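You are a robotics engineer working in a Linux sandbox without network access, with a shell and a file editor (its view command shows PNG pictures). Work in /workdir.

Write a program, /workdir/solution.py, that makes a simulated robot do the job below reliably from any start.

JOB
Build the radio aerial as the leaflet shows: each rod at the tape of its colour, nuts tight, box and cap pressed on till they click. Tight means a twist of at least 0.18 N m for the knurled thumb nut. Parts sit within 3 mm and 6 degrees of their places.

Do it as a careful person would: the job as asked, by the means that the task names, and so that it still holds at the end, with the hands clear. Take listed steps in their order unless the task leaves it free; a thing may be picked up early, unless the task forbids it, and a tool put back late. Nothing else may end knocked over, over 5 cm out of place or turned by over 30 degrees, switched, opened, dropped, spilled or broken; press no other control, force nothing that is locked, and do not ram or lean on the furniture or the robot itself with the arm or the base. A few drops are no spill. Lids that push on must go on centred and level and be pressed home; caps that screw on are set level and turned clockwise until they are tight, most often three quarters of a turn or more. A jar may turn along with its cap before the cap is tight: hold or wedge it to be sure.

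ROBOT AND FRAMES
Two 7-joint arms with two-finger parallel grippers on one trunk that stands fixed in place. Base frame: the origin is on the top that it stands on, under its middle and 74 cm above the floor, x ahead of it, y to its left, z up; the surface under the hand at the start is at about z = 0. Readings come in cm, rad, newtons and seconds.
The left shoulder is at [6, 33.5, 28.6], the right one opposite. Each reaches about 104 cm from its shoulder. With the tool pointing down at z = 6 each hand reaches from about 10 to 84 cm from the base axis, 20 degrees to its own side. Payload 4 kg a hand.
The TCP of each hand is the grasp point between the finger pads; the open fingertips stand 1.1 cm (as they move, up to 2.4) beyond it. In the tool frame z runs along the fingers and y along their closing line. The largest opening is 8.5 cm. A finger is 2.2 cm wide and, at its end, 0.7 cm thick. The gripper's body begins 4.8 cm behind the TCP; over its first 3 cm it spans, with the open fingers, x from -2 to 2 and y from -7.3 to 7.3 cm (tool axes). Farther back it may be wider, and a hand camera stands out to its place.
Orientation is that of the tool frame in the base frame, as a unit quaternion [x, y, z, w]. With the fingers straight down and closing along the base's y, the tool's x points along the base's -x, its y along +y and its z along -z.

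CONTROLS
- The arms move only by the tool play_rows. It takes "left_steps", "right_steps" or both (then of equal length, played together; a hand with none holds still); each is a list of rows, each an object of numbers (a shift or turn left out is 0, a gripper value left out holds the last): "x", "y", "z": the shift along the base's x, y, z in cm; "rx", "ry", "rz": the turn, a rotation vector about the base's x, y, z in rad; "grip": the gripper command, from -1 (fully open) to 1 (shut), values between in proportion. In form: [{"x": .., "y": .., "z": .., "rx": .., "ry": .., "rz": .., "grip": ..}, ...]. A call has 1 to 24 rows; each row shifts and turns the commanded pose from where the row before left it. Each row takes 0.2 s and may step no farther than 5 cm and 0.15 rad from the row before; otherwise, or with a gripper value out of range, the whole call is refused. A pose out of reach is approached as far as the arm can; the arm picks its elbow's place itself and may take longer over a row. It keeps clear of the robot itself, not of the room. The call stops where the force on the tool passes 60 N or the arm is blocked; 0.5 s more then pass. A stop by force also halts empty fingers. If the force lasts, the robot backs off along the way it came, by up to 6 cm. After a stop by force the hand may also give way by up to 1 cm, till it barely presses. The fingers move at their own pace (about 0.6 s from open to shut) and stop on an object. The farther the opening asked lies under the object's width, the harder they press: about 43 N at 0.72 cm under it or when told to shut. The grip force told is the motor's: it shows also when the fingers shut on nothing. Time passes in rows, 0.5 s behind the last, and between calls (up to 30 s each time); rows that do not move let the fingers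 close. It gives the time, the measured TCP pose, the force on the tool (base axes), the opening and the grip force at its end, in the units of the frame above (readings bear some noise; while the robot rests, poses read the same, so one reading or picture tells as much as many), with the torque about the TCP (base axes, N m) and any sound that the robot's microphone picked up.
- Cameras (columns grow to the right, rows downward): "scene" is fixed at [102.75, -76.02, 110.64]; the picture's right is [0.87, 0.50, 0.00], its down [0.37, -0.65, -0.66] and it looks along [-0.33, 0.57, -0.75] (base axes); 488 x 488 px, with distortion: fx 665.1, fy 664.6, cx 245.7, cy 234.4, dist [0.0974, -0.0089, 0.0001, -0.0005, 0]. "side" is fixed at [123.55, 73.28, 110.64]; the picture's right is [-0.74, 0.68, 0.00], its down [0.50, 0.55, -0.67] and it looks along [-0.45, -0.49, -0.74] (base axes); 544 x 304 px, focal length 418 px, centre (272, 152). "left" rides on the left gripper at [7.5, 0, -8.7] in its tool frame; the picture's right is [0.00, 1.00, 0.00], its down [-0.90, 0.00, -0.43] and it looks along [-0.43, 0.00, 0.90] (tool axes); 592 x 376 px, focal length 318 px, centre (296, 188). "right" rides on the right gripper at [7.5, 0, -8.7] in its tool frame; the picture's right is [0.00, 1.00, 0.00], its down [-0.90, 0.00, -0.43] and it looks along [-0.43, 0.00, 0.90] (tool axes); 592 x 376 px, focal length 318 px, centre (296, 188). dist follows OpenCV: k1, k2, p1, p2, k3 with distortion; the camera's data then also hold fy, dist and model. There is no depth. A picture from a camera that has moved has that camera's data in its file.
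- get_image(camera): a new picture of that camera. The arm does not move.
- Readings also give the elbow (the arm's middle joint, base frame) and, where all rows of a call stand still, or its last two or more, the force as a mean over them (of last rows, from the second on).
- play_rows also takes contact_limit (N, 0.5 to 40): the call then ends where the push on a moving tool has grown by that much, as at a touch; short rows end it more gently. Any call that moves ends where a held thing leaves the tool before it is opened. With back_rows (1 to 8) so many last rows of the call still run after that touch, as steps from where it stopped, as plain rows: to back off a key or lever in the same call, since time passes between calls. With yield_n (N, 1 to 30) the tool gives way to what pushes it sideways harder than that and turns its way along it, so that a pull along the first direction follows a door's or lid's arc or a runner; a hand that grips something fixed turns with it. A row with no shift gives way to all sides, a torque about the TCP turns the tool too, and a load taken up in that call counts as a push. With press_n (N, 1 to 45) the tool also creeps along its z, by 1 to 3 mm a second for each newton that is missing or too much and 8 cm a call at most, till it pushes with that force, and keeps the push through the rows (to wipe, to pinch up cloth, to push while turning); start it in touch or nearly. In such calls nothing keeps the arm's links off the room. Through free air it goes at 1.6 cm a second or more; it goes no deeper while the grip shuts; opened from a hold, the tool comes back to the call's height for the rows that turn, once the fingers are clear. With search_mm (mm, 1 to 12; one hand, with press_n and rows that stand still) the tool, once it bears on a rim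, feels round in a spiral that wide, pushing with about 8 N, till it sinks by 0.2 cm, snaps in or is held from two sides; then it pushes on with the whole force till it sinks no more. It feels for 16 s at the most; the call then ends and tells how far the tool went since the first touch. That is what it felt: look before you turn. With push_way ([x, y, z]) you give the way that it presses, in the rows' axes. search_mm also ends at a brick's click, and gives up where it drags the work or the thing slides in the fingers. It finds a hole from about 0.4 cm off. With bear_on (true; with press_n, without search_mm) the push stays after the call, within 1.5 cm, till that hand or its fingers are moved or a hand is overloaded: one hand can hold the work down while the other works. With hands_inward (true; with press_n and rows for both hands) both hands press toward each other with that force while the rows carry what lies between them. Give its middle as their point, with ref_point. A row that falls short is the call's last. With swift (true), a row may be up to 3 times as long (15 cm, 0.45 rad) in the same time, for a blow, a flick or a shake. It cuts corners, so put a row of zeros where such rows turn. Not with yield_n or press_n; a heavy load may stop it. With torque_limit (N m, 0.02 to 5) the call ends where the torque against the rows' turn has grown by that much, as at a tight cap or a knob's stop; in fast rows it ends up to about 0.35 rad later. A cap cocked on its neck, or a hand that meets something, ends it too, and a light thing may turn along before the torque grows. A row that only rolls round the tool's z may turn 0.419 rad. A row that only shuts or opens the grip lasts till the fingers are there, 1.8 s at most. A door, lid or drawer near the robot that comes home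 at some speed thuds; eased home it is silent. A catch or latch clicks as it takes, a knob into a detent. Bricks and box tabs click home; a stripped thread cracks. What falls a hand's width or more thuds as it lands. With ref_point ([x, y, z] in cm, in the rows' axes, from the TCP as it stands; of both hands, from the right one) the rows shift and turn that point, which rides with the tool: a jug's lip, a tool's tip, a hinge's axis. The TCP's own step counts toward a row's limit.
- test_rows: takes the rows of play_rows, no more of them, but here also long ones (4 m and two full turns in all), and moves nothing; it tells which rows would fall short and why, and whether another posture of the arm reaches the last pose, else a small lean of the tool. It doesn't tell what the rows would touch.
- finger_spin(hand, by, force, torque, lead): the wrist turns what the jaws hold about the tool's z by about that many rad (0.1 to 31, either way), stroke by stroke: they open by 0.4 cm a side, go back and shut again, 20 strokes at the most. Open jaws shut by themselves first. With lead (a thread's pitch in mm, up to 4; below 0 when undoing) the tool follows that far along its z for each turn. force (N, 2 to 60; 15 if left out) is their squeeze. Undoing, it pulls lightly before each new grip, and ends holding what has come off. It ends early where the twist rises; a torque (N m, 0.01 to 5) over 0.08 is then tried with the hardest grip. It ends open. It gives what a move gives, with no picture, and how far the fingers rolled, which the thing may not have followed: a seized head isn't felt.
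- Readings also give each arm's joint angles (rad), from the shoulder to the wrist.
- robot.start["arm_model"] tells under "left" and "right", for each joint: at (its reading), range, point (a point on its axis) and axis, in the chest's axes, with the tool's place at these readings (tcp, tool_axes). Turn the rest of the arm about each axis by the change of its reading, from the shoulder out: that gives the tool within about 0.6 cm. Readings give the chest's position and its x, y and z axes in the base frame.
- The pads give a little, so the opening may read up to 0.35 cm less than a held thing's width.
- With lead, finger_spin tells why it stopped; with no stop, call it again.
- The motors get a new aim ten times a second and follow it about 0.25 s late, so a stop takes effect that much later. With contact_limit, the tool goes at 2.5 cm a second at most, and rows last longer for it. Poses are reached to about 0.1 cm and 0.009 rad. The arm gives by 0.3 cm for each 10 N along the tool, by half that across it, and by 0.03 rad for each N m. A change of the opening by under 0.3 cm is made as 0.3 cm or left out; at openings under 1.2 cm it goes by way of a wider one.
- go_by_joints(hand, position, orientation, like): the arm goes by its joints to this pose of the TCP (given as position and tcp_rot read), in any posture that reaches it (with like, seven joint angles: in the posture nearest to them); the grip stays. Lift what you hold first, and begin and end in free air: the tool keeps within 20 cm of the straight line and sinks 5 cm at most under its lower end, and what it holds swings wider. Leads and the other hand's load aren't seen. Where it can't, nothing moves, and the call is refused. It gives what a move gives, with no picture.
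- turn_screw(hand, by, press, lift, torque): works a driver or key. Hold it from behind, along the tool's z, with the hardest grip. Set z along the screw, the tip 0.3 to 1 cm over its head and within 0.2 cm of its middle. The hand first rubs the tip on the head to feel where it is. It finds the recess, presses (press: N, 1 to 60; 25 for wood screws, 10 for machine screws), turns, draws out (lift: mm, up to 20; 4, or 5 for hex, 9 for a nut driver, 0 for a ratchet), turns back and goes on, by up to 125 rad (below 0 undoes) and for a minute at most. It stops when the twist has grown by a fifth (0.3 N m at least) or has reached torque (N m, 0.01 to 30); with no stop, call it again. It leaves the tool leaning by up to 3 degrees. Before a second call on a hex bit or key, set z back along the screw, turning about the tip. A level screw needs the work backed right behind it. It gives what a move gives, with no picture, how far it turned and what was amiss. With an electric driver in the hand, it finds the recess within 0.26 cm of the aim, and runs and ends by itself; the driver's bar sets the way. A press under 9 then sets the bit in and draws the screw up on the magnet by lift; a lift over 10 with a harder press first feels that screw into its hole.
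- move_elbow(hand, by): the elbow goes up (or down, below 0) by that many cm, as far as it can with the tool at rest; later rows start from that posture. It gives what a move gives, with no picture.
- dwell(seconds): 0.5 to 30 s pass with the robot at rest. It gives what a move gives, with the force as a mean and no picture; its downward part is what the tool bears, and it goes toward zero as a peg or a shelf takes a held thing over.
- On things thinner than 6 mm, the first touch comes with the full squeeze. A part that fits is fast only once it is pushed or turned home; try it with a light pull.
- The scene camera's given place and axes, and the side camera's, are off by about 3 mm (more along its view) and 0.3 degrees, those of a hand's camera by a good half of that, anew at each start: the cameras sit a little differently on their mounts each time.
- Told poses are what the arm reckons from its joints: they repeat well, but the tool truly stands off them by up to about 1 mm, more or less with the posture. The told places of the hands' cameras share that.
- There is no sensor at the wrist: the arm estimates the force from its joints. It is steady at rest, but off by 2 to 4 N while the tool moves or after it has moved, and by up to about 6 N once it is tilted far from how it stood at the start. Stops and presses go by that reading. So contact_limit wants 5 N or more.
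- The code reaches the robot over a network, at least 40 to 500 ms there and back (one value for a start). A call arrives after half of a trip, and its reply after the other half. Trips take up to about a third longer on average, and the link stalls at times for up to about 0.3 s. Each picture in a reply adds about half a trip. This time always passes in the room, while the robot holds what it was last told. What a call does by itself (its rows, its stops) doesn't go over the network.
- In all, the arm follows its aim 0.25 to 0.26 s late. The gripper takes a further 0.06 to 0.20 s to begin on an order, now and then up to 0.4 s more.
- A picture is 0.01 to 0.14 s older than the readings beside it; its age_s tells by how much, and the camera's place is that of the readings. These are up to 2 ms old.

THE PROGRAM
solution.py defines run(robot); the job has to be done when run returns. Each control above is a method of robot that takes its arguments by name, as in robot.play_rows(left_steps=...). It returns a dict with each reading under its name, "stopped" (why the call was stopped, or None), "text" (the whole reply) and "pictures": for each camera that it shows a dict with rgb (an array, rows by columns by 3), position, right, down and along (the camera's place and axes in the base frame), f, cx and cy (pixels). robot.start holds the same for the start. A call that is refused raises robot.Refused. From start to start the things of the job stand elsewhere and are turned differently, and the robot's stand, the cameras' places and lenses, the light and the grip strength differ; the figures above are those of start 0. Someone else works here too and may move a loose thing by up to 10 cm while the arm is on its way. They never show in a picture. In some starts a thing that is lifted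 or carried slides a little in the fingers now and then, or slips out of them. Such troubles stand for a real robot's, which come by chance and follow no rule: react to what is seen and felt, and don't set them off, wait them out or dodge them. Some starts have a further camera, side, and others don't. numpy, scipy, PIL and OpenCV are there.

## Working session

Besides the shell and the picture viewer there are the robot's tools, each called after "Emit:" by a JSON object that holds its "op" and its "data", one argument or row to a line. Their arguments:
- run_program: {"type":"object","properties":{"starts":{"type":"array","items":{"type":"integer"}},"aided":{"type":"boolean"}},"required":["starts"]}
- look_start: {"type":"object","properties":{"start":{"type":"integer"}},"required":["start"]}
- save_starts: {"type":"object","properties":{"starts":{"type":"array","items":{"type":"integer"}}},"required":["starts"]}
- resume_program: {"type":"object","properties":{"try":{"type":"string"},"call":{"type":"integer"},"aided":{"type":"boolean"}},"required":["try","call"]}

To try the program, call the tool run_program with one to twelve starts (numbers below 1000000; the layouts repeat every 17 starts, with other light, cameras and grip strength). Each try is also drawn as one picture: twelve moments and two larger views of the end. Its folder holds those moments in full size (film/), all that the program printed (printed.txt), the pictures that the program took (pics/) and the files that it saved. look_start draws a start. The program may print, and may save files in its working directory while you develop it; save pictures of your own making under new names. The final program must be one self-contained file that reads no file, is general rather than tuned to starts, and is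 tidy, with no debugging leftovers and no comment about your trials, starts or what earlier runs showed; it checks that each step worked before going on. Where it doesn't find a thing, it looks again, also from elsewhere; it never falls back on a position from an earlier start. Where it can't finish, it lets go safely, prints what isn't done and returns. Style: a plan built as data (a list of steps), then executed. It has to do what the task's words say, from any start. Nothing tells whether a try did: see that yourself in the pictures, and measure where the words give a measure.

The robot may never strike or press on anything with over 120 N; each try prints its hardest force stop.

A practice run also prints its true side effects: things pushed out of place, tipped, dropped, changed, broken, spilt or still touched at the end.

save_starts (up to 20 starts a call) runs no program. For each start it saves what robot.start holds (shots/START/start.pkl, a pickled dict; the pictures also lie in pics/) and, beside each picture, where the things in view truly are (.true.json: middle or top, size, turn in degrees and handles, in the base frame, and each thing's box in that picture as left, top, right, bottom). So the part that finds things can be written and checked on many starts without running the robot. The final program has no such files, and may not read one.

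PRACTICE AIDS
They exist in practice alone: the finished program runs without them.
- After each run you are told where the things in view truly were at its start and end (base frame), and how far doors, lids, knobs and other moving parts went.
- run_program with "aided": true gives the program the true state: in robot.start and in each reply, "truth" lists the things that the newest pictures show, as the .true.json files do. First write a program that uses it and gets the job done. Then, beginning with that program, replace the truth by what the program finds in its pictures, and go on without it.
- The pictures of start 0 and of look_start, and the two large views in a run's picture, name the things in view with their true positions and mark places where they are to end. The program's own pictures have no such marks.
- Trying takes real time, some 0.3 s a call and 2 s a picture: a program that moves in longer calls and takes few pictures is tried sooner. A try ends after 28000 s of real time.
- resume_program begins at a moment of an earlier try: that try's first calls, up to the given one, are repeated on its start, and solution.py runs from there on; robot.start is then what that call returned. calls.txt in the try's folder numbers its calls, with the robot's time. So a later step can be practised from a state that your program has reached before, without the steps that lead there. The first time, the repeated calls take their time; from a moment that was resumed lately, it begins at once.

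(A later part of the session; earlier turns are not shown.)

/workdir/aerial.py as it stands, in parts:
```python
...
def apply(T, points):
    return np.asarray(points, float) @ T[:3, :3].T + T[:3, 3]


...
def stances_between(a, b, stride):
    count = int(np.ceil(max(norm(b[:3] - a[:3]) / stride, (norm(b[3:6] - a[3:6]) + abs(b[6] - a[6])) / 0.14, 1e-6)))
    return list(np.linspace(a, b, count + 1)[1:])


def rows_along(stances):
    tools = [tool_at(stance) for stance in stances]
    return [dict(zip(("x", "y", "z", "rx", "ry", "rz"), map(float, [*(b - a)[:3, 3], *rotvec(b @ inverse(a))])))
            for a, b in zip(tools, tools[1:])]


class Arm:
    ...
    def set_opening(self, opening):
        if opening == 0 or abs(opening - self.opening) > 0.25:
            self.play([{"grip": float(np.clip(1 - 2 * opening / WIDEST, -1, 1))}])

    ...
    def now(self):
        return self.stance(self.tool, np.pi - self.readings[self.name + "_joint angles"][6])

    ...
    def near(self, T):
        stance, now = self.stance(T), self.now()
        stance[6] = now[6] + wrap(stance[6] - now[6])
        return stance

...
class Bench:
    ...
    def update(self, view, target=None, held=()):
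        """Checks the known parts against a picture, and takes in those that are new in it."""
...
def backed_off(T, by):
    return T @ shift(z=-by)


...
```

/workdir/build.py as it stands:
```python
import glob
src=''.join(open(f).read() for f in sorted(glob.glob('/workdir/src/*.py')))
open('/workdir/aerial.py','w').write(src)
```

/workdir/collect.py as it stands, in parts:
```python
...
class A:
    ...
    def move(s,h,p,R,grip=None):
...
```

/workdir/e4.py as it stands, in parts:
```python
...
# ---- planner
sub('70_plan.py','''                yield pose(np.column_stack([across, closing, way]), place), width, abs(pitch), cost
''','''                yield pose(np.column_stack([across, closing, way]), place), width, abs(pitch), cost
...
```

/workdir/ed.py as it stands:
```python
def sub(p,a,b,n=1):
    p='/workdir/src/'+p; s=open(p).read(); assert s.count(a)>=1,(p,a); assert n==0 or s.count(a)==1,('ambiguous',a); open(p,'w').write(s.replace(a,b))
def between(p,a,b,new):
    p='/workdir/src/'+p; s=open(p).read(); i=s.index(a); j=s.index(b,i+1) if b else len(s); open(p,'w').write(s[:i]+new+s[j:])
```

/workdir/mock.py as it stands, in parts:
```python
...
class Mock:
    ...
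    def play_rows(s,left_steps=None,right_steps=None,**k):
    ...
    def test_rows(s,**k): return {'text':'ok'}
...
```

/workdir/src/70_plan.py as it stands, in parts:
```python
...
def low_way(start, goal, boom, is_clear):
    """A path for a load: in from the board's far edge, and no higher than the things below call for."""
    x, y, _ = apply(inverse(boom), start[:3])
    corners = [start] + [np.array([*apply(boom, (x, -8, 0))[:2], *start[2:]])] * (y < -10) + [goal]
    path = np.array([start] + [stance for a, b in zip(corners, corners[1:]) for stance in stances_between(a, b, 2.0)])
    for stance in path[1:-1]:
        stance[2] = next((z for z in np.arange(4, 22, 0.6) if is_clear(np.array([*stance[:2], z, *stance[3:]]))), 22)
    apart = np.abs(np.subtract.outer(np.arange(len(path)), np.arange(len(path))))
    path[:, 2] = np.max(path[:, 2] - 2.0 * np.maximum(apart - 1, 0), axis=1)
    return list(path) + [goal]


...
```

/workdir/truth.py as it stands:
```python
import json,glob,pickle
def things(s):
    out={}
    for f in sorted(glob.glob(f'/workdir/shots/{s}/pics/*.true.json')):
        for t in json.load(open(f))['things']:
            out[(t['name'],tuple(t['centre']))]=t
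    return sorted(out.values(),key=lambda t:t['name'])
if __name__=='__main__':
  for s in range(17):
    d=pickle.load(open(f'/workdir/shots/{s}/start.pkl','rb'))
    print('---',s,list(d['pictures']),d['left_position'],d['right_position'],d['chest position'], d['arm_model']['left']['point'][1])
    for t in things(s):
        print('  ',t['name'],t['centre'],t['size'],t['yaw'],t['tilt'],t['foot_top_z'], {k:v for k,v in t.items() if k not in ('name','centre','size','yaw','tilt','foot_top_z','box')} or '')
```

```bash
cd /workdir && cat > /tmp/e.py <<'EOF'
from ed import *
sub('70_plan.py','''    corners = [start] + [np.array([*apply(boom, (x, -8, 0))[:2], *start[2:]])] * (y < -10) + [goal]
''','''    corners = [start, np.array([*apply(boom, (x, -8, 0))[:2], *start[2:]]), goal] if y < -10 else [start, goal]
''')
EOF
PYTHONPATH=. python3 /tmp/e.py && python3 build.py && cat mock.py
```

```text
"""Kinematic dry run of the planner on the layouts' true places."""
import sys,time,pickle,collections
import aerial as A
from aerial import *
import truth as truthmod
from vt import leafT
np.set_printoptions(precision=1,suppress=True,linewidth=170)
class Refused(Exception): pass
class Mock:
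    Refused=Refused
    def __init__(s,n):
        s.start=pickle.load(open(f'/workdir/shots/{n}/start.pkl','rb')); s.r={k:v for k,v in s.start.items() if k!='pictures'}; s.t=0; s.width=0; s.calls=0
        s.T={h:pose(Rotation.from_quat(s.r[h+'_tcp_rot']).as_matrix(),s.r[h+'_position']) for h in('left','right')}
    def reply(s,**k):
        s.calls+=1; s.t+=0.8
        for h,T in s.T.items(): s.r[h+'_position']=list(T[:3,3]); s.r[h+'_tcp_rot']=list(Rotation.from_matrix(T[:3,:3]).as_quat())
        return {**s.r,'stopped':None,'text':'','heard':'snap',**k}
    def play_rows(s,left_steps=None,right_steps=None,**k):
        h='left' if left_steps else 'right'
        for r in left_steps or right_steps:
            w=np.array([r.get(k,0) for k in('rx','ry','rz')]); d=np.array([r.get(k,0) for k in 'xyz'])
            assert norm(w)<0.15 and norm(d)<5,(w,d)
            s.T[h]=at(turn(w)@s.T[h],s.T[h][:3,3]+d); s.t+=0.2
            q=list(s.r[h+'_joint angles']); q[6]+=w@s.T[h][:3,2]*(1 if h=="left" else -1); s.r[h+'_joint angles']=q
            if 'grip' in r: s.r[h+'_gripper_width']=s.width if r['grip']==1 else (1-r['grip'])*4.25
        return s.reply()
    def go_by_joints(s,hand,position,orientation,like):
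        s.T[hand]=pose(Rotation.from_quat(orientation).as_matrix(),position); s.r[hand+'_joint angles']=list(like); return s.reply()
    def test_rows(s,**k): return {'text':'ok'}
    def finger_spin(s,**k): return s.reply(stopped='twist')
def layout(n):
    th=truthmod.things(n)
    try:
        import ds
        for l in ds.load(n)['log']:
            for t in l['truth']:
                if not any(o['name']==t['name'] and norm(np.subtract(o['centre'],t['centre']))<1 for o in th): th.append(t)
    except FileNotFoundError: pass
    return th
def bench_of(n,alt=0):
    th=layout(n)
    b=[t for t in th if 'boom' in t['name']][0]
    B=shift(*b['centre'][:2])@turn(Z*np.radians(b['yaw']))
    try: L=leafT(n)
    except Exception: L=B@shift(0,17,0)
    bench=Bench(B,L)
    for t in th:
        kind=SADDLE if 'saddle' in t['name'] else NUT if 'nut' in t['name'] else BOX if 'box' in t['name'] else CAP if 'cap' in t['name'] else None
        if kind is None: continue
        T=turn(Z*np.radians(t['yaw'])); h=t['foot_top_z'][1]-t['foot_top_z'][0]
        if t['tilt']>50:
            ax=X if abs(h-kind.size[1])<abs(h-kind.size[0]) else Y
            T=T@turn(ax*np.radians(t['tilt'])*(1 if alt==0 else -1))
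        elif t['tilt']>3:
            T=turn(np.cross(Z,board_edge(B,np.array(t['centre']))[1])*np.radians(t['tilt']))@T
        bench.loose.append(Part(kind,set_down(kind,at(T,t['centre']),B),20))
    for c,u in(('yellow',25.4),('blue',30.2),('red',35),('green',39.8)): bench.loose.append(Part(RODS[c],B@shift(u,0,2.6)@turn(0.26*Y),20))
    return bench
def take(self,picture=None):
    T=self.tool; self.view=self.view.moved(T@MOUNT,[]); self.view.tool=T; return self.view
Arm.look=take
A.Colours=lambda *a:None
Bench.update=lambda *a,**k:None
Bench.refit=lambda self,part,*a:Fit(part.pose,1,100)
Bench.track_boom=lambda *a:True
Builder.check_grasp=lambda *a:[]
Builder.measure_seated=lambda self,arm,step,expected: inverse(self.bench.boom)@self.seat(step,expected)
pick0=Builder.pick; out=[]
def pick(self,part,move):
    self.robot.width=move.width
    out.append(f"{move.arm.name[0]}{'' if move.final else '*'}"+(f"({np.degrees(tilt(part.pose@move.grasp@DOWN)):.0f}/{np.degrees(tilt(move.goal@move.grasp@DOWN)):.0f})" if max(tilt(part.pose@move.grasp@DOWN),tilt(move.goal@move.grasp@DOWN))>0.1 else ''))
    pick0(self,part,move)
Builder.pick=pick
rec0=Builder.recover
def rec(self):
    e=sys._getframe(1).f_locals.get('trouble')
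    if e: out.append(f'[{e}]')
    rec0(self)
Builder.recover=rec
if __name__=='__main__':
  for n in map(int,sys.argv[2:]):
    t0=time.time(); robot=Mock(n); b=Builder(robot); b.bench=bench_of(n,int(sys.argv[1])); out.clear()
    cnt=collections.Counter(p.kind.name for p in b.bench.loose)
    b.use(None); b.active=b.arms[0]
    for region in SURVEY:
        try: b.view_of(region,42,0)
        except Trouble as e: out.append(f'survey{region}:{e}')
    for step in make_plan(('red','yellow','green','blue')):
        out.append('|'+step.kind.name[0].upper())
        try: b.do(step)
        except LookupError as e: out.append(f'FAIL {e}')
    b.withdraw()
    line=' '.join(out)
    print(n,f'cpu {time.time()-t0:.0f} robot {robot.t:.0f} calls {robot.calls}',dict(cnt) if sum(cnt.values())!=14 else '',line[:900],flush=True)
```

```bash
cd /workdir && python3 - <<'EOF'
s=open('mock.py').read()
s=s.replace("""if 'grip' in r: s.r[h+'_gripper_width']=s.width if r['grip']==1 else (1-r['grip'])*4.25""",
"""if 'grip' in r:
                o=(1-r['grip'])*4.25; hold=s.width and o<s.width
                s.r[h+'_gripper_width']=s.width if hold else o; s.r[h+'_gripper_force']=25 if hold else 0
                if not hold and s.was: s.width=0
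                s.was=bool(hold)""").replace("s.width=0; s.calls=0","s.width=0; s.calls=0; s.was=False")
s=s.replace("    self.robot.width=move.width\n","    move.arm.set_opening(move.opening); self.robot.width=move.width\n")
open('mock.py','w').write(s)
EOF
(python3 mock.py 0 0 1 2 3 > m0.txt 2>&1 & python3 mock.py 0 4 5 6 7 > m1.txt 2>&1; wait); cat m0.txt m1.txt
```

```text
0 cpu 12 robot 520 calls 272  |S r(17/0) |S r |S r(15/15) |S l |R l(15/0) |R l(15/0) |R l(15/0) |R l(15/0) |N r |N r |N r |N l |B r |C r
1 cpu 13 robot 638 calls 319  |S r |S l(17/0) |S r |S l |R l*(0/15) l(15/15) |R l(21/15) |R l*(33/30) l(15/15) |R l(21/15) |N r |N l |N l |N l(15/15) |B l*(45/45) l |C l(15/15)
2 cpu 12 robot 572 calls 298  |S l |S l |S l |S l*(13/30) l |R l(15/0) |R l(15/0) |R l(15/0) |R l(15/0) |N r |N r |N l |N l(15/15) |B l*(45/45) l |C r(15/15)
3 cpu 11 robot 505 calls 271  |S r |S r |S r |S r |R l(15/0) |R l(15/0) |R l(15/0) |R l(15/0) |N r |N r |N r |N r |B r |C r
4 cpu 14 robot 606 calls 314  |S r(17/0) |S r |S r*(2/30) r |S r* l |R l(15/0) |R l(15/0) |R l(15/0) |R l(15/0) |N r |N r |N r |N l(15/15) |B r*(45/45) r |C r
5 cpu 11 robot 550 calls 287  |S r |S r |S r |S r |R l(15/0) |R l(15/0) |R l(15/0) |R l(15/0) |N r |N r |N l |N r |B r*(45/45) r |C r
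6 cpu 12 robot 540 calls 286  |S l |S l |S l |S l |R l(15/0) |R l(15/0) |R l(15/0) |R l(15/0) |N r |N r |N l(18/0) |N l |B r*(30/60) r |C r
7 cpu 13 robot 619 calls 317  |S l |S l(15/15) |S r |S r(15/15) |R l*(0/15) l(15/15) |R l(21/15) |R l*(33/30) l(15/15) |R l(21/15) |N r |N r |N r |N l |B r*(30/60) r |C r
```

```bash
cd /workdir && ./mk
```

```text
(no output)
```

Emit:
{"op": "run_program", "data": {
  "starts": [34,35,36,38],
  "aided": true
}}

```text
start 34: the program ran to its end; ended at 1309 s after 418 calls; force stops 0; side effects: none; picture: runs/017_start34/film.png
truly, at the start (base frame, cm): rod saddle middle [72.6, -8.0, 2.0], turned -23.0 degrees; red-tipped rod middle [58.0, 43.0, 2.6], turned 90.0 degrees; rod saddle middle [59.2, -35.3, 1.6], turned -174.0 degrees; yellow-tipped rod middle [58.0, 33.4, 2.6], turned 90.0 degrees; rod saddle middle [73.6, -21.3, 2.0], turned 15.0 degrees; green-tipped rod middle [58.0, 47.8, 2.6], turned 90.0 degrees; rod saddle middle [45.1, 5.9, 2.0], turned -22.0 degrees; blue-tipped rod middle [58.0, 38.2, 2.6], turned 90.0 degrees; knurled thumb nut middle [66.8, -23.4, 1.6], turned 2.0 degrees; knurled thumb nut middle [57.6, -24.3, 1.6], turned 46.0 degrees; knurled thumb nut middle [52.2, -25.2, 1.6], turned -89.0 degrees; knurled thumb nut middle [30.8, -21.2, 0.7], turned -47.0 degrees; feed box middle [53.0, -31.5, 3.4], turned 90.0 degrees; weather cap middle [60.3, -30.0, 1.9], turned -145.0 degrees; aerial leaflet middle [31.1, 15.6, 13.3], turned 89.0 degrees; aerial boom middle [58.0, 8.0, 5.3], turned 90.0 degrees
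truly, at the end (base frame, cm): rod saddle middle [58.1, 13.0, 4.8], turned -90.0 degrees; red-tipped rod middle [58.1, -8.9, 5.8], turned 90.0 degrees; rod saddle middle [58.0, -8.9, 4.8], turned -90.0 degrees; yellow-tipped rod middle [58.1, 1.1, 5.8], turned 90.0 degrees; rod saddle middle [58.0, 1.0, 4.8], turned 90.0 degrees; green-tipped rod middle [58.1, 13.0, 5.8], turned 90.0 degrees; rod saddle middle [58.0, 25.1, 4.8], turned -90.0 degrees; blue-tipped rod middle [58.0, 25.1, 5.8], turned 90.0 degrees; knurled thumb nut middle [58.1, 13.0, 7.0], turned -12.0 degrees; knurled thumb nut middle [58.0, 1.0, 7.0], turned 29.0 degrees; knurled thumb nut middle [58.0, -9.0, 7.0], turned -95.0 degrees; knurled thumb nut middle [58.1, 25.0, 7.0], turned -67.0 degrees; feed box middle [58.1, 7.0, 6.2], turned 90.0 degrees; weather cap middle [58.1, 7.0, 8.3], turned -153.0 degrees; jar of marmalade middle [9.0, 55.0, 17.0], turned -10.0 degrees
The aerial is built.

start 35: the program ran to its end; ended at 1715 s after 498 calls; force stops 0; side effects: none; picture: runs/017_start35/film.png
truly, at the start (base frame, cm): rod saddle middle [39.8, -29.5, 2.0], turned 28.0 degrees; red-tipped rod middle [78.5, 17.7, 2.6], turned 45.0 degrees; rod saddle middle [40.9, -11.5, 2.0], turned 174.0 degrees; yellow-tipped rod middle [71.7, 10.9, 2.6], turned 45.0 degrees; rod saddle middle [35.0, -43.6, 2.0], turned 26.0 degrees; green-tipped rod middle [81.9, 21.1, 2.6], turned 45.0 degrees; rod saddle middle [21.4, -15.8, 1.6], turned 16.0 degrees; blue-tipped rod middle [75.1, 14.3, 2.6], turned 45.0 degrees; knurled thumb nut middle [44.8, -26.9, 1.6], turned -4.0 degrees; knurled thumb nut middle [33.4, -35.7, 1.6], turned 162.0 degrees; knurled thumb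 nut middle [33.7, -27.6, 1.6], turned -15.0 degrees; knurled thumb nut middle [18.7, -20.4, 1.6], turned 160.0 degrees; feed box middle [24.2, -36.1, 2.7], turned -147.0 degrees; weather cap middle [29.3, -38.5, 1.9], turned 45.0 degrees; aerial boom middle [53.7, -7.1, 5.3], turned 45.0 degrees; aerial board middle [53.7, -7.1, 2.1], turned 45.0 degrees
truly, at the end (base frame, cm): rod saddle middle [57.4, -3.4, 4.8], turned 45.0 degrees; red-tipped rod middle [41.9, -19.0, 5.8], turned 45.0 degrees; rod saddle middle [65.9, 5.0, 4.8], turned -135.0 degrees; yellow-tipped rod middle [48.9, -12.0, 5.8], turned 45.0 degrees; rod saddle middle [41.9, -19.0, 4.8], turned 45.0 degrees; green-tipped rod middle [57.4, -3.4, 5.8], turned 45.0 degrees; rod saddle middle [48.9, -12.0, 4.8], turned 45.0 degrees; blue-tipped rod middle [65.9, 5.0, 5.8], turned 45.0 degrees; knurled thumb nut middle [65.9, 5.0, 7.0], turned -9.0 degrees; knurled thumb nut middle [41.8, -19.1, 7.0], turned 131.0 degrees; knurled thumb nut middle [57.4, -3.5, 7.0], turned -35.0 degrees; knurled thumb nut middle [48.9, -12.0, 7.0], turned 116.0 degrees; feed box middle [53.1, -7.8, 6.2], turned 45.0 degrees; weather cap middle [53.1, -7.8, 8.3], turned 32.0 degrees; jar of marmalade middle [52.3, 60.8, 17.0], turned -55.0 degrees; jar of rosella jam middle [45.3, 67.9, 17.0], turned -55.0 degrees
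The aerial is built.

start 36: the program ran to its end; ended at 1365 s after 441 calls; force stops 0; side effects: none; picture: runs/017_start36/film.png
truly, at the start (base frame, cm): rod saddle middle [61.5, -10.1, 2.0], turned 120.0 degrees; red-tipped rod middle [58.0, 53.0, 2.6], turned 90.0 degrees; rod saddle middle [67.8, 3.0, 2.0], turned 69.0 degrees; yellow-tipped rod middle [58.0, 43.4, 2.6], turned 90.0 degrees; rod saddle middle [73.6, 3.3, 1.6], turned 99.0 degrees; green-tipped rod middle [58.0, 57.8, 2.6], turned 90.0 degrees; rod saddle middle [50.6, -3.5, 2.0], turned 92.0 degrees; blue-tipped rod middle [58.0, 48.2, 2.6], turned 90.0 degrees; knurled thumb nut middle [70.0, -9.2, 1.6], turned 64.0 degrees; knurled thumb nut middle [61.5, -15.5, 1.6], turned 90.0 degrees; knurled thumb nut middle [53.7, -11.4, 1.6], turned -7.0 degrees; knurled thumb nut middle [36.4, -13.7, 0.7], turned -113.0 degrees; feed box middle [53.3, -20.5, 2.7], turned -80.0 degrees; weather cap middle [65.6, -21.6, 1.9], turned 45.0 degrees; aerial leaflet middle [28.2, 24.4, 13.3], turned 92.0 degrees; aerial boom middle [58.0, 18.0, 5.3], turned 90.0 degrees
truly, at the end (base frame, cm): rod saddle middle [58.0, 1.1, 4.8], turned 90.0 degrees; red-tipped rod middle [58.1, 1.1, 5.8], turned 90.0 degrees; rod saddle middle [58.0, 23.0, 4.8], turned 90.0 degrees; yellow-tipped rod middle [58.0, 11.0, 5.8], turned 90.0 degrees; rod saddle middle [58.0, 35.1, 4.8], turned 90.0 degrees; green-tipped rod middle [58.0, 23.0, 5.8], turned 90.0 degrees; rod saddle middle [58.0, 11.0, 4.8], turned 90.0 degrees; blue-tipped rod middle [58.0, 35.1, 5.8], turned 90.0 degrees; knurled thumb nut middle [58.0, 35.1, 7.0], turned 45.0 degrees; knurled thumb nut middle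 [58.0, 1.1, 7.0], turned 73.0 degrees; knurled thumb nut middle [58.0, 23.1, 7.0], turned -29.0 degrees; knurled thumb nut middle [58.0, 11.1, 7.0], turned -126.0 degrees; feed box middle [58.0, 17.1, 6.2], turned -90.0 degrees; weather cap middle [58.0, 17.1, 8.3], turned 38.0 degrees; aerial leaflet middle [28.2, 24.4, 13.3], turned 92.0 degrees; jar of marmalade middle [9.0, 65.0, 17.0], turned -10.0 degrees
The aerial is built.

start 38: the program ran to its end; ended at 1473 s after 489 calls; force stops 0; side effects: none; picture: runs/017_start38/film.png
truly, at the start (base frame, cm): rod saddle middle [58.6, -34.7, 1.6], turned -15.0 degrees; red-tipped rod middle [58.0, 43.0, 2.6], turned 90.0 degrees; rod saddle middle [75.1, -26.8, 1.6], turned -178.0 degrees; yellow-tipped rod middle [58.0, 33.4, 2.6], turned 90.0 degrees; rod saddle middle [70.4, -16.6, 2.0], turned -6.0 degrees; green-tipped rod middle [58.0, 47.8, 2.6], turned 90.0 degrees; rod saddle middle [34.3, -27.8, 1.1], turned 37.0 degrees; blue-tipped rod middle [58.0, 38.2, 2.6], turned 90.0 degrees; knurled thumb nut middle [65.0, -20.9, 1.6], turned -90.0 degrees; knurled thumb nut middle [59.2, -25.5, 1.6], turned 54.0 degrees; knurled thumb nut middle [55.9, -20.1, 1.6], turned 132.0 degrees; knurled thumb nut middle [48.0, -22.4, 1.6], turned 160.0 degrees; feed box middle [52.6, -34.2, 2.7], turned -5.0 degrees; weather cap middle [63.0, -31.5, 1.9], turned 90.0 degrees; aerial leaflet middle [29.6, 11.2, 13.3], turned 92.0 degrees; aerial boom middle [58.0, 8.0, 5.3], turned 90.0 degrees
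truly, at the end (base frame, cm): rod saddle middle [58.0, 1.1, 4.8], turned -90.0 degrees; red-tipped rod middle [58.0, -8.9, 5.8], turned 90.0 degrees; rod saddle middle [58.0, 25.0, 4.8], turned -90.0 degrees; yellow-tipped rod middle [58.0, 1.1, 5.8], turned 90.0 degrees; rod saddle middle [58.0, 13.1, 4.8], turned 90.0 degrees; green-tipped rod middle [58.0, 13.1, 5.8], turned 90.0 degrees; rod saddle middle [58.0, -8.9, 4.8], turned 90.0 degrees; blue-tipped rod middle [58.0, 25.0, 5.8], turned 90.0 degrees; knurled thumb nut middle [58.0, 13.1, 7.0], turned -120.0 degrees; knurled thumb nut middle [58.0, -8.9, 7.0], turned 41.0 degrees; knurled thumb nut middle [58.0, 25.1, 7.0], turned 118.0 degrees; knurled thumb nut middle [58.0, 1.1, 7.0], turned 139.0 degrees; feed box middle [58.0, 7.1, 6.2], turned -90.0 degrees; weather cap middle [58.0, 7.1, 8.3], turned 90.0 degrees; jar of marmalade middle [9.0, 55.0, 17.0], turned -10.0 degrees
The aerial is built.
```

```bash
cd /workdir && for s in 34 35 36 38; do echo == $s; grep -h TROUBLE runs/017_start$s/log.txt | cut -c1-170; tail -1 runs/017_start$s/log.txt; done
```

```text
== 34
 418 1308.9 END cpu 63
== 35
 498 1714.7 END cpu 69
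== 36
 441 1365.4 END cpu 67
== 38
  26   67.7 TROUBLE the saddle is not where it was @ inspect < advance < do
  29   73.1 TROUBLE the saddle is not where it was @ inspect < advance < do
  68  139.6 TROUBLE the right arm did not get to its goal (out of reach) @ follow < glide < put_down
 103  194.6 TROUBLE the fingers did not close on the saddle as they should @ pick < g < advance
 108  199.7 TROUBLE the saddle is not where it was @ inspect < advance < do
 209  369.5 TROUBLE the rod slipped out of the fingers @ check_hold < follow < glide
 423 1371.0 TROUBLE the right arm did not get to its goal (out of reach) @ follow < glide < put_down
 424 1372.0 TROUBLE the right arm did not get to its goal (out of reach) @ follow < glide < recover
 425 1373.0 TROUBLE the right arm did not get to its goal (out of reach) @ follow < glide < recover
 426 1374.1 TROUBLE the right arm did not get to its goal (out of reach) @ follow < glide < recover
 489 1473.2 END cpu 85
```

View /workdir/runs/017_start35/film.png

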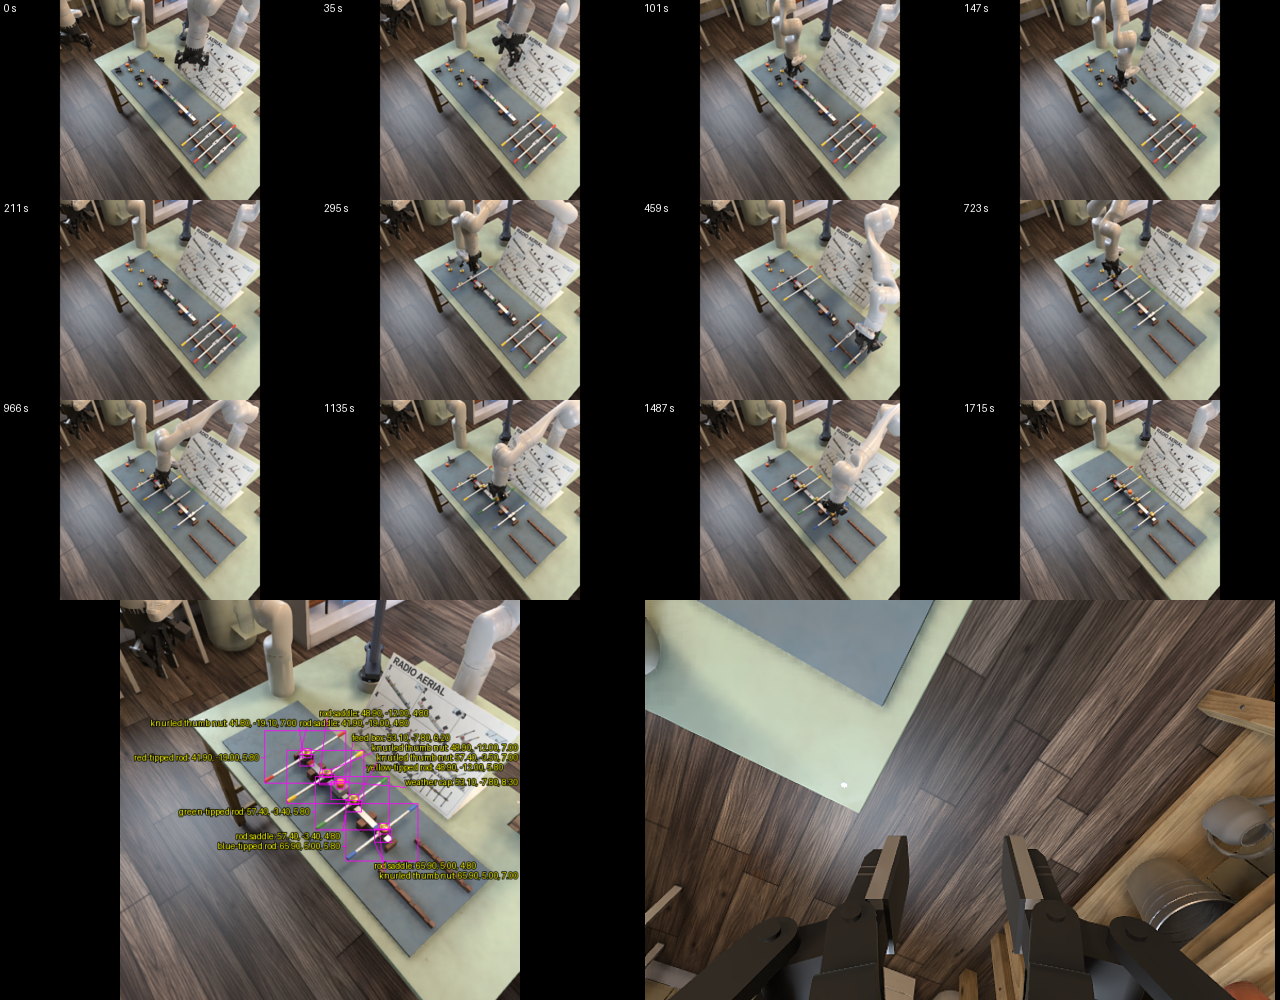

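```bash
cd /workdir && W=170 ./F 17 38 20 30 | head -40; echo ...; W=170 ./F 17 38 58 72; echo ...;  W=170 ./F 17 38 95 112
```

```text
 21 41.0 . l 11 p [60.54 3.65 32.53] F [1.1, -0.9, 1.8] w 8.53 g 0.0 
 22 41.0 + new red [58.01 43.07 2.57] yaw -90 tilt 15 ( [ 0.01 0.07 -0.03] 90.0 tilt 15)
 22 41.0 + new yellow [57.98 33.47 2.57] yaw -90 tilt 11 ( [-0.02 0.07 -0.03] 90.0 tilt 15)
 22 41.0 + new green [58.01 47.88 2.57] yaw 90 tilt 16 ( [ 0.01 0.08 -0.03] 90.0 tilt 15)
 22 41.0 + new blue [58. 38.2 2.57] yaw 90 tilt 8 ( [ 0. 0. -0.03] 90.0 tilt 15)
 22 41.0 + new nut [ 65.11 -20.93 1.6 ] yaw -0 tilt 0 ( [ 0.11 -0.03 -0. ] -90.0 tilt 0)
 22 41.0 + new nut [ 59.3 -25.5 1.6] yaw -0 tilt 0 ( [ 0.1 -0. -0. ] 54.0 tilt 0)
 22 41.0 + new nut [ 56.01 -20.13 1.6 ] yaw 0 tilt 0 ( [ 0.11 -0.03 -0. ] 132.0 tilt 0)
 22 41.0 + new nut [ 48.12 -22.41 1.6 ] yaw -0 tilt 0 ( [ 0.12 -0.01 -0. ] 160.0 tilt 0)
 22 41.0 + new cap [ 63.1 -31.6 1.81] yaw -0 tilt 0 ( [ 0.1 -0.1 -0.09] 90.0 tilt 0)
 22 41.0 + new saddle [ 70.49 -16.67 1.98] yaw -6 tilt 0 ( [ 0.09 -0.07 -0.02] -6.0 tilt 0)
 22 41.0 + new saddle [ 75.23 -26.83 1.58] yaw 1 tilt 28 ( [ 0.13 -0.03 -0.02] -178.0 tilt 28)
 22 41.0 + new box [ 52.71 -34.31 2.67] yaw -5 tilt 90 ( [ 0.11 -0.11 -0.03] -5.0 tilt 90)
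 22 41.0 + new saddle [ 58.71 -34.76 1.6 ] yaw -15 tilt 18 ( [ 0.11 -0.06 0. ] -15.0 tilt 17)
 22 41.0 + new saddle [ 34.42 -27.91 1.08] yaw 37 tilt 0 ( [ 0.12 -0.11 -0.02] 37.0 tilt 0)
 22 41.0 bench ('red', 'yellow', 'green', 'blue') boom [58.09 7.9 0.06] yaw 89.90 true [58.0, 8.0, 5.3] 90.0 0 leaflet [38.45 11.79 0.21]
 22 41.0 ==== STEP saddle at the red tape cpu 30
 23 65.3 . l 18 p [44.36 50.79 37.92] F [-0.4, -1.6, 0.9] w 8.53 g 0.2 
 25 67.7 . r 8 p [ 56.43 -38.79 13.68] F [0.0, -1.6, -1.4] w 8.53 g 0.1 
 26 67.7 refit box [ 52.55 -34. 2.68] yaw -6 tilt 90 ( [-0.05 0.2 -0.02] -5.0 tilt 90) share 0.75
 26 67.7 refit saddle None 
 26 67.7 - gone saddle [ 58.71 -34.76 1.6 ] yaw -15 tilt 18 ( [ 0.11 -0.06 0. ] -15.0 tilt 17)
 26 67.7 + new saddle [ 58.69 -34.36 2.07] yaw 165 tilt 6 ( [0.09 0.34 0.47] -15.0 tilt 17)
 26 67.7 TROUBLE the saddle is not where it was @ inspect < advance < do
 26 67.7 > recover
 28 73.1 . r 2 p [ 56.44 -38.38 14.21] F [-1.3, -0.8, -1.2] w 8.53 g 0.1 
 29 73.1 refit saddle None 
 29 73.1 - gone saddle [ 58.69 -34.36 2.07] yaw 165 tilt 6 ( [0.09 0.34 0.47] -15.0 tilt 17)
 29 73.1 TROUBLE the saddle is not where it was @ inspect < advance < do
 29 73.1 > recover
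...
 58 120.4 refit saddle [ 75.21 -26.62 1.61] yaw 1 tilt 19 ( [0.11 0.18 0.01] -178.0 tilt 28) share 0.79
 59 122.1 . r 3 p [ 73.9 -27.09 8.32] F [1.1, 0.2, -1.2] w 5.24 g 0.0 
 60 125.1 . r 12 cl p [ 74.9 -26.86 3.38] F [-0.3, 0.4, -1.9] w 5.24 g 0.0 
 61 126.3 . r 1 p [ 74.92 -26.85 3.43] F [-0.7, 0.1, -0.6] w 3.64 g 22.3 
 62 127.8 . r 4 p [ 74.88 -26.84 6.27] F [0.7, -0.3, -3.0] w 3.64 g 22.5 
 62 127.8 > put_down
 63 132.7 . r 21 p [ 47.18 -11.31 6.36] F [1.5, -1.0, -0.6] w 3.64 g 22.4 
 64 132.7 grasp moved [-0.04 -0.01 -0.09] [ -0.13 -11.21 0.09] saddle [ 47.82 -10.81 4.73] yaw 29 tilt 11 ( [-0.08 0.09 0.03] -151.0 tilt 9)
 65 134.8 . r 3 p [ 46.98 -11.48 4.9 ] F [-0.1, 0.2, -2.2] w 3.64 g 22.4 
 66 137.3 . r 9 cl p [ 47.02 -11.49 3.63] F [-0.9, -0.5, -0.1] w 3.6 g 21.6 STOP stopped in row 9 (right hand): touch; the commanded pose n
 67 138.4 . r 1 p [ 47.01 -11.49 3.66] F [-0.3, 0.0, -0.3] w 4.67 g 0.0 
 68 139.6 . r 4 p [ 45.28 -12.46 5.94] F [0.1, 1.6, -0.1] w 4.67 g 0.1 
 68 139.6 TROUBLE the right arm did not get to its goal (out of reach) @ follow < glide < put_down
 68 139.6 > recover
 69 141.6 . r 7 p [ 49.39 -10.49 10.92] F [-2.0, -0.9, -2.3] w 4.67 g 0.0 
 71 144.6 . r 7 p [ 59.07 -34.18 13.06] F [-0.5, -0.6, -1.8] w 4.67 g 0.0 
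 72 145.8 . r 1 p [ 59.07 -34.16 13.07] F [-0.3, -0.5, -1.7] w 6.08 g 0.0 
...
 95 181.3 refit nut [ 64.95 -20.77 1.59] yaw 9 tilt 0 ( [-0.05 0.13 -0.01] -90.0 tilt 0) share 0.74
 95 181.3 refit saddle [ 70.33 -16.45 1.98] yaw 174 tilt 0 ( [-0.07 0.15 -0.02] -6.0 tilt 0) share 0.77
 95 181.3 ~ moved saddle [ 70.33 -16.45 1.98] yaw 174 tilt 0 ( [-0.07 0.15 -0.02] -6.0 tilt 0)
 96 181.3 pick right final saddle [ 70.33 -16.45 1.98] yaw 174 tilt 0 ( [-0.07 0.15 -0.02] -6.0 tilt 0) lean 0/0 open 5.2 width 3.6
 97 185.2 . r 1 p [65.88 -8.98 11.07] F [-0.3, -0.8, 0.3] w 5.24 g 0.2 
 98 188.0 . r 11 p [ 70.25 -16.6 9.34] F [2.7, -0.6, -0.3] w 5.24 g 0.0 
 99 188.0 refit saddle [ 70.37 -16.46 1.98] yaw 174 tilt 0 ( [-0.03 0.14 -0.02] -6.0 tilt 0) share 0.84
 100 189.5 . r 2 p [ 70.36 -16.63 8.87] F [1.7, 0.2, -0.8] w 5.24 g 0.0 
 101 192.6 . r 12 cl p [ 70.34 -16.61 3.79] F [0.1, 1.0, -0.8] w 5.24 g 0.1 
 102 193.6 . r 1 p [ 70.35 -16.61 3.81] F [0.4, 0.1, -0.1] w 3.25 g 0.0 
 103 194.6 . r 1 p [ 70.35 -16.61 3.81] F [0.4, -0.1, -0.3] w 5.24 g 0.0 
 103 194.6 TROUBLE the fingers did not close on the saddle as they should @ pick < g < advance
 103 194.6 > recover
 104 196.4 . r 6 p [ 70.35 -16.57 8.83] F [-0.2, 0.3, -1.1] w 5.24 g 0.1 
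 106 198.7 . r 7 p [ 70.31 -16.64 12.86] F [-1.8, 0.1, -1.6] w 5.24 g 0.1 
 107 199.7 . r 1 p [ 70.31 -16.63 12.9 ] F [-1.7, -0.3, -1.6] w 6.04 g 0.0 
 108 199.7 refit saddle None 
 108 199.7 - gone saddle [ 70.37 -16.46 1.98] yaw 174 tilt 0 ( [ 6.67 -0.26 -0.02] -5.0 tilt 0)
 108 199.7 + new saddle [ 63.65 -16.01 1.98] yaw -5 tilt 0 ( [-0.05 0.19 -0.02] -5.0 tilt 0)
 108 199.7 TROUBLE the saddle is not where it was @ inspect < advance < do
 108 199.7 > recover
 110 203.8 . r 3 p [ 63.55 -16.19 12.97] F [-0.1, -0.4, -1.7] w 6.04 g 0.1 
 111 203.8 refit saddle [ 63.64 -16.03 1.98] yaw -5 tilt 0 ( [-0.06 0.17 -0.02] -5.0 tilt 0) share 0.81
 112 203.8 pick right final saddle [ 63.64 -16.03 1.98] yaw -5 tilt 0 ( [-0.06 0.17 -0.02] -5.0 tilt 0) lean 0/0 open 4.2 width 2.6
```

```bash
cd /workdir && W=170 ./F 17 38 203 225; echo ...; W=170 ./F 17 38 414 432
```

```text
 203 358.3 . l 1 p [58.02 37.77 14.4 ] F [-1.6, -1.3, 0.2] w 3.0 g 0.0 
 204 361.8 . l 14 p [57.97 45.79 10.11] F [-1.3, -0.9, 1.9] w 3.0 g 0.1 
 205 361.8 refit green [58.04 47.72 2.57] yaw 90 tilt 14 ( [ 0.04 -0.08 -0.03] 90.0 tilt 15) share 0.85
 206 363.2 . l 2 p [58.06 46.04 9.59] F [-0.4, -0.7, 2.5] w 3.0 g 0.1 
 207 366.2 . l 12 cl p [58.01 47.2 4.78] F [-1.4, -2.4, -0.4] w 3.0 g 0.0 
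 208 367.9 . l 1 p [58.01 47.22 4.83] F [-1.3, -2.5, -0.9] w 1.4 g 20.6 
 209 369.5 . l 4 p [58.05 47.22 7.63] F [-0.3, -1.8, 0.7] w 0.96 g 0.1 STOP stopped in row 4 (left hand): the held thing left the tool; the commanded pose is now the meas
 209 369.5 TROUBLE the rod slipped out of the fingers @ check_hold < follow < glide
 209 369.5 > recover
 210 371.3 . l 6 p [58.03 47.22 12.58] F [0.2, -0.4, -0.9] w 0.96 g 0.1 
 210 371.3 > view_of
 212 373.5 . l 6 p [65.58 47.27 32.69] F [-1.7, -1.9, 1.2] w 0.96 g 0.0 
 213 375.2 . l 1 p [65.57 47.25 32.65] F [-1.7, -1.9, 1.2] w 8.53 g 0.1 
 214 375.2 + new green [58.05 47.77 2.57] yaw 90 tilt 3 ( [-0.05 -0.13 -0.03] 90.0 tilt 15)
 216 378.4 . l 9 p [58.46 46.9 16.23] F [0.9, -2.8, 0.9] w 8.53 g 0.0 
 217 378.4 refit green [58.07 47.87 2.57] yaw 90 tilt 16 ( [-0.03 -0.03 -0.03] 90.0 tilt 15) share 0.88
 218 378.4 pick left final green [58.07 47.87 2.57] yaw 90 tilt 16 ( [-0.03 -0.03 -0.03] 90.0 tilt 15) lean 16/0 open 3.0 width 1.4
 219 380.4 . l 1 p [58.46 46.89 16.21] F [1.3, -2.5, 0.8] w 3.04 g 0.1 
 220 383.3 . l 11 p [58.11 45.81 10.01] F [-1.6, -1.3, 0.1] w 3.04 g 0.1 
 221 383.3 refit green [58.07 47.85 2.57] yaw 90 tilt 15 ( [-0.03 -0.05 -0.03] 90.0 tilt 15) share 0.86
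 222 384.7 . l 2 p [58.02 45.99 9.57] F [-2.0, -1.7, 1.5] w 3.04 g 0.0 
 223 387.7 . l 12 cl p [58.03 47.38 4.76] F [-0.6, -2.9, 2.6] w 3.04 g 0.1 
 224 388.8 . l 1 p [58.05 47.37 4.79] F [-0.8, -2.9, 2.7] w 1.4 g 20.9 
 225 390.2 . l 4 p [58.03 47.33 7.61] F [-2.9, -1.7, -1.2] w 1.4 g 21.3 
 225 390.2 > thread_on
...
 414 1352.6 . r 2 p [ 52.12 -38.46 7.29] F [1.1, 1.1, -1.0] w 5.6 g 0.0 
 415 1355.6 . r 12 cl p [ 52.51 -34.98 3.78] F [-0.5, 1.8, -1.4] w 5.6 g 0.1 
 416 1357.2 . r 1 p [ 52.51 -34.99 3.81] F [-0.2, 1.8, -0.8] w 4.0 g 17.7 
 417 1358.6 . r 4 p [ 52.49 -34.97 6.56] F [-0.1, -0.4, -1.6] w 4.0 g 18.0 
 417 1358.6 > put_down
 418 1364.2 . r 24 p [ 50.96 -18.99 7.03] F [2.7, 2.1, -0.2] w 4.0 g 18.3 
 419 1364.2 grasp moved [-0.03 -0. -0. ] [-0.02 0.04 0.05] box [ 49.85 -18.83 6.19] yaw -90 tilt 0 ( [-0.05 0.17 -0.01] -90.0 tilt 0)
 420 1365.6 . r 2 p [ 51.02 -19.05 5.79] F [0.4, 1.8, -2.0] w 4.0 g 18.4 
 421 1368.5 . r 10 cl p [ 51.08 -19.1 4.27] F [1.3, 0.5, 0.0] w 4.0 g 18.7 STOP stopped in row 10 (right hand): touch; the commanded pose n
 422 1369.5 . r 1 p [ 51.08 -19.1 4.25] F [1.8, 0.2, -0.8] w 5.04 g 0.1 
 423 1371.0 . r 4 p [ 53.95 -19.15 7.12] F [0.8, 0.7, -2.6] w 5.04 g 0.1 
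 423 1371.0 TROUBLE the right arm did not get to its goal (out of reach) @ follow < glide < put_down
 423 1371.0 > recover
 424 1372.0 . r 6 p [ 53.8 -19.12 8.6 ] F [0.4, 0.8, -1.8] w 5.04 g 0.0 
 424 1372.0 TROUBLE the right arm did not get to its goal (out of reach) @ follow < glide < recover
 424 1372.0 > recover
 425 1373.0 . r 5 p [ 53.92 -19.11 9.8 ] F [0.9, 1.2, -0.8] w 5.04 g 0.0 
 425 1373.0 TROUBLE the right arm did not get to its goal (out of reach) @ follow < glide < recover
 425 1373.0 > recover
 426 1374.1 . r 4 p [ 54.08 -19.23 11.06] F [1.7, -0.2, -0.7] w 5.04 g 0.0 
 426 1374.1 TROUBLE the right arm did not get to its goal (out of reach) @ follow < glide < recover
 426 1374.1 > recover
 427 1375.1 . r 3 p [ 54.28 -19.28 12.14] F [1.9, 0.4, -0.1] w 5.04 g 0.0 
 429 1380.0 . r 20 p [ 49.88 -19.05 14.42] F [2.1, 1.4, -2.3] w 5.04 g 0.0 
 430 1381.2 . r 1 p [ 49.89 -19.05 14.4 ] F [1.8, 1.6, -2.4] w 6.04 g 0.1 
 431 1381.2 refit box [ 49.98 -19.02 3.38] yaw -91 tilt 0 ( [-0.02 0.08 -0.02] -91.0 tilt 0) share 0.80
 432 1381.2 pick right final box [ 49.98 -19.02 3.38] yaw -91 tilt 0 ( [-0.02 0.08 -0.02] -91.0 tilt 0) lean 0/0 open 5.2 width 3.6
```

```bash
cd /workdir && ls runs/017_start38; sed -n '66,70p;421,428p' runs/017_start38/calls.txt | cut -c1-400; ./L 17 38 410 430 c | cut -c1-160; grep -c "out of reach" runs/01[2-7]*/log.txt | grep -v ':0'
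```

```text
calls.txt
film
film.png
log.txt
pics
printed.txt
solution.py
st
66 137.3 s play_rows
67 138.4 s play_rows
68 139.6 s play_rows
69 141.6 s play_rows
70 141.8 s test_rows
421 1368.5 s play_rows
422 1369.5 s play_rows
423 1371.0 s play_rows
424 1372.0 s play_rows
425 1373.0 s play_rows
426 1374.1 s play_rows
427 1375.1 s play_rows
428 1375.3 s test_rows
 410 1345.8 pick right to [ 49.95 -18.89   3.39] box [ 52.55 -33.99   2.69] yaw -5 tilt 90  (err [-0.05  0.21 -0.01] true yaw -5.0 tilt 90) lean 45/45 open 5.6 
 411 1348.2    . play_r r 1  p [ 50.25 -38.13  14.81] F [0.6, 0.5, -0.4] w 5.6 g 0.0 q7 1.131  
 412 1350.9    . play_r r 10  p [ 52.14 -38.82   7.73] F [0.0, 0.5, -2.2] w 5.6 g 0.1 q7 2.173  
 413 1350.9   refit box [ 52.57 -34.04   2.66] yaw -5 tilt 90  (err [-0.03  0.16 -0.04] true yaw -5.0 tilt 90) share 0.75
 414 1352.6    . play_r r 2  p [ 52.12 -38.46   7.29] F [1.1, 1.1, -1.0] w 5.6 g 0.0 q7 2.173  
 415 1355.6    . play_r r 12 {'contact_limit': 6.0} p [ 52.51 -34.98   3.78] F [-0.5, 1.8, -1.4] w 5.6 g 0.1 q7 2.199  
 416 1357.2    . play_r r 1  p [ 52.51 -34.99   3.81] F [-0.2, 1.8, -0.8] w 4.0 g 17.7 q7 2.199  
 417 1358.6    . play_r r 4  p [ 52.49 -34.97   6.56] F [-0.1, -0.4, -1.6] w 4.0 g 18.0 q7 2.169  
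 417 1358.6  > put_down
 418 1364.2    . play_r r 24  p [ 50.96 -18.99   7.03] F [2.7, 2.1, -0.2] w 4.0 g 18.3 q7 -0.127  
 419 1364.2   grasp moved [-0.03 -0.   -0.  ] [-0.02  0.04  0.05] box [ 49.85 -18.83   6.19] yaw -90 tilt 0  (err [-0.05  0.17 -0.01] true yaw -90.0 tilt 0)
 420 1365.6    . play_r r 2  p [ 51.02 -19.05   5.79] F [0.4, 1.8, -2.0] w 4.0 g 18.4 q7 -0.127  
 421 1368.5    . play_r r 10 {'contact_limit': 6.0} p [ 51.08 -19.1    4.27] F [1.3, 0.5, 0.0] w 4.0 g 18.7 q7 -0.129 STOP stopped in row 10 (right hand): the f
 422 1369.5    . play_r r 1  p [ 51.08 -19.1    4.25] F [1.8, 0.2, -0.8] w 5.04 g 0.1 q7 -0.129  
 423 1371.0    . play_r r 4  p [ 53.95 -19.15   7.12] F [0.8, 0.7, -2.6] w 5.04 g 0.1 q7 -0.237  
 423 1371.0 TROUBLE the right arm did not get to its goal (out of reach) @ follow < glide < put_down
 423 1371.0  > recover
 424 1372.0    . play_r r 6  p [ 53.8  -19.12   8.6 ] F [0.4, 0.8, -1.8] w 5.04 g 0.0 q7 -0.269  
 424 1372.0 TROUBLE the right arm did not get to its goal (out of reach) @ follow < glide < recover
 424 1372.0  > recover
 425 1373.0    . play_r r 5  p [ 53.92 -19.11   9.8 ] F [0.9, 1.2, -0.8] w 5.04 g 0.0 q7 -0.258  
 425 1373.0 TROUBLE the right arm did not get to its goal (out of reach) @ follow < glide < recover
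 425 1373.0  > recover
 426 1374.1    . play_r r 4  p [ 54.08 -19.23  11.06] F [1.7, -0.2, -0.7] w 5.04 g 0.0 q7 -0.257  
 426 1374.1 TROUBLE the right arm did not get to its goal (out of reach) @ follow < glide < recover
 426 1374.1  > recover
 427 1375.1    . play_r r 3  p [ 54.28 -19.28  12.14] F [1.9, 0.4, -0.1] w 5.04 g 0.0 q7 -0.26  
 429 1380.0    . play_r r 20  p [ 49.88 -19.05  14.42] F [2.1, 1.4, -2.3] w 5.04 g 0.0 q7 -1.885  
 430 1381.2    . play_r r 1  p [ 49.89 -19.05  14.4 ] F [1.8, 1.6, -2.4] w 6.04 g 0.1 q7 -1.883  
runs/013_start0/log.txt:2
runs/013_start1/log.txt:3
runs/013_start10/log.txt:3
runs/013_start3/log.txt:4
runs/017_start38/log.txt:5
```

```bash
cd /workdir && cat > x1.py <<'EOF'
from devlog import *
def then(b,st):
    arm=b.arms[1]
    r=b.robot.dwell(seconds=0.5); arm.readings.update(r); print(r['right_joint angles'],r['right_elbow'],arm.now())
    rows=rows_along([arm.now()]+stances_between(arm.now(),arm.near(backed_off(arm.tool,5.5)),2.0))+[{}]
    print(rows[0]); print(b.robot.test_rows(right_steps=rows)['text'])
    r=b.robot.play_rows(right_steps=rows); print(r['text'])
EOF
./mk "resume='/workdir/runs/017_start38/st/0064_look.pkl',then=x1.then" x1
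```

```text
(no output)
```

Emit:
{"op": "resume_program", "data": {
  "try": "017_start38",
  "call": 67,
  "aided": true
}}

```text
start 38: the program ran to its end; ended at 141 s after 3 calls; force stops 0; side effects: none; picture: runs/018_start38/film.png
truly, at the start (base frame, cm): rod saddle middle [58.6, -34.7, 1.6], turned -15.0 degrees; red-tipped rod middle [58.0, 43.0, 2.6], turned 90.0 degrees; rod saddle middle [75.1, -26.8, 1.6], turned -178.0 degrees; yellow-tipped rod middle [58.0, 33.4, 2.6], turned 90.0 degrees; rod saddle middle [70.4, -16.6, 2.0], turned -6.0 degrees; green-tipped rod middle [58.0, 47.8, 2.6], turned 90.0 degrees; rod saddle middle [34.3, -27.8, 1.1], turned 37.0 degrees; blue-tipped rod middle [58.0, 38.2, 2.6], turned 90.0 degrees; knurled thumb nut middle [65.0, -20.9, 1.6], turned -90.0 degrees; knurled thumb nut middle [59.2, -25.5, 1.6], turned 54.0 degrees; knurled thumb nut middle [55.9, -20.1, 1.6], turned 132.0 degrees; knurled thumb nut middle [48.0, -22.4, 1.6], turned 160.0 degrees; feed box middle [52.6, -34.2, 2.7], turned -5.0 degrees; weather cap middle [63.0, -31.5, 1.9], turned 90.0 degrees; aerial leaflet middle [29.6, 11.2, 13.3], turned 92.0 degrees; aerial boom middle [58.0, 8.0, 5.3], turned 90.0 degrees
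truly, at the end (base frame, cm): rod saddle middle [58.6, -34.7, 1.6], turned -15.0 degrees; red-tipped rod middle [58.0, 43.0, 2.6], turned 90.0 degrees; rod saddle middle [48.0, -10.9, 2.0], turned -150.0 degrees; yellow-tipped rod middle [58.0, 33.4, 2.6], turned 90.0 degrees; rod saddle middle [70.4, -16.6, 2.0], turned -6.0 degrees; green-tipped rod middle [58.0, 47.8, 2.6], turned 90.0 degrees; rod saddle middle [58.0, -9.1, 4.8], turned 90.0 degrees; blue-tipped rod middle [58.0, 38.2, 2.6], turned 90.0 degrees; knurled thumb nut middle [65.0, -20.9, 1.6], turned -90.0 degrees; knurled thumb nut middle [59.2, -25.5, 1.6], turned 54.0 degrees; knurled thumb nut middle [55.9, -20.1, 1.6], turned 132.0 degrees; knurled thumb nut middle [48.0, -22.4, 1.6], turned 160.0 degrees; feed box middle [52.6, -34.2, 2.7], turned -5.0 degrees; weather cap middle [63.0, -31.5, 1.9], turned 90.0 degrees; aerial boom middle [58.0, 8.0, 5.3], turned 90.0 degrees; aerial board middle [58.0, 8.0, 2.1], turned 90.0 degrees
[0.351, 0.805, -0.129, 2.478, -0.023, -0.857, 0.136] [34.59, -23.11, 57.8] [ 47.06 -11.38   3.69   0.36  -0.63   0.    -2.62]
{'x': -1.0532807334611647, 'y': -0.6042794134580252, 'z': 1.373520002803546, 'rx': 0.0, 'ry': 0.0, 'rz': 0.0}
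right hand would fall short: row 2, 3 (row 2: joint 4 at its end (1 is at the shoulder); short by 0.7 cm and 0.0 rad; no clear posture reaches the last pose from here; it does with the tool turned by [0.175, 0.105, 0.175] rad about the base axes)
time: 141.4
left_position: [44.38, 50.74, 37.93]
left_tcp_rot: [0.79, -0.614, 0.0, -0.002]
left_contact_force: [-0.3, -1.6, 1.0]
left_torque: [0.34, -0.19, 0.08]
left_gripper_width: 8.53
left_gripper_force: 0.0
left_joint angles: [-0.452, 0.258, -0.023, 1.325, 0.007, 1.555, 1.751]
left_elbow: [15.49, 38.21, 69.3]
right_position: [45.26, -12.46, 5.93]
right_tcp_rot: [0.904, 0.241, 0.342, -0.091]
right_contact_force: [-1.3, -1.3, -2.1]
right_torque: [0.27, -0.46, -0.17]
right_gripper_width: 4.67
right_gripper_force: 0.1
right_joint angles: [0.07, 0.799, -0.515, 2.531, -0.286, -0.881, 0.483]
right_elbow: [35.92, -31.5, 58.09]
right hand out of reach, approached as far as the arm can: row 2 (row 2: joint 4 at its end (1 is at the shoulder); short by 0.7 cm and 0.0 rad)
right joints allow a turn about the tool's z of: [4.887, -2.793]
chest position: [-0.01, -0.01, 28.57]
chest axes: [[1.0, 0.0, 0.0], [0.0, 1.0, 0.0], [0.0, 0.0, 1.0]]
```

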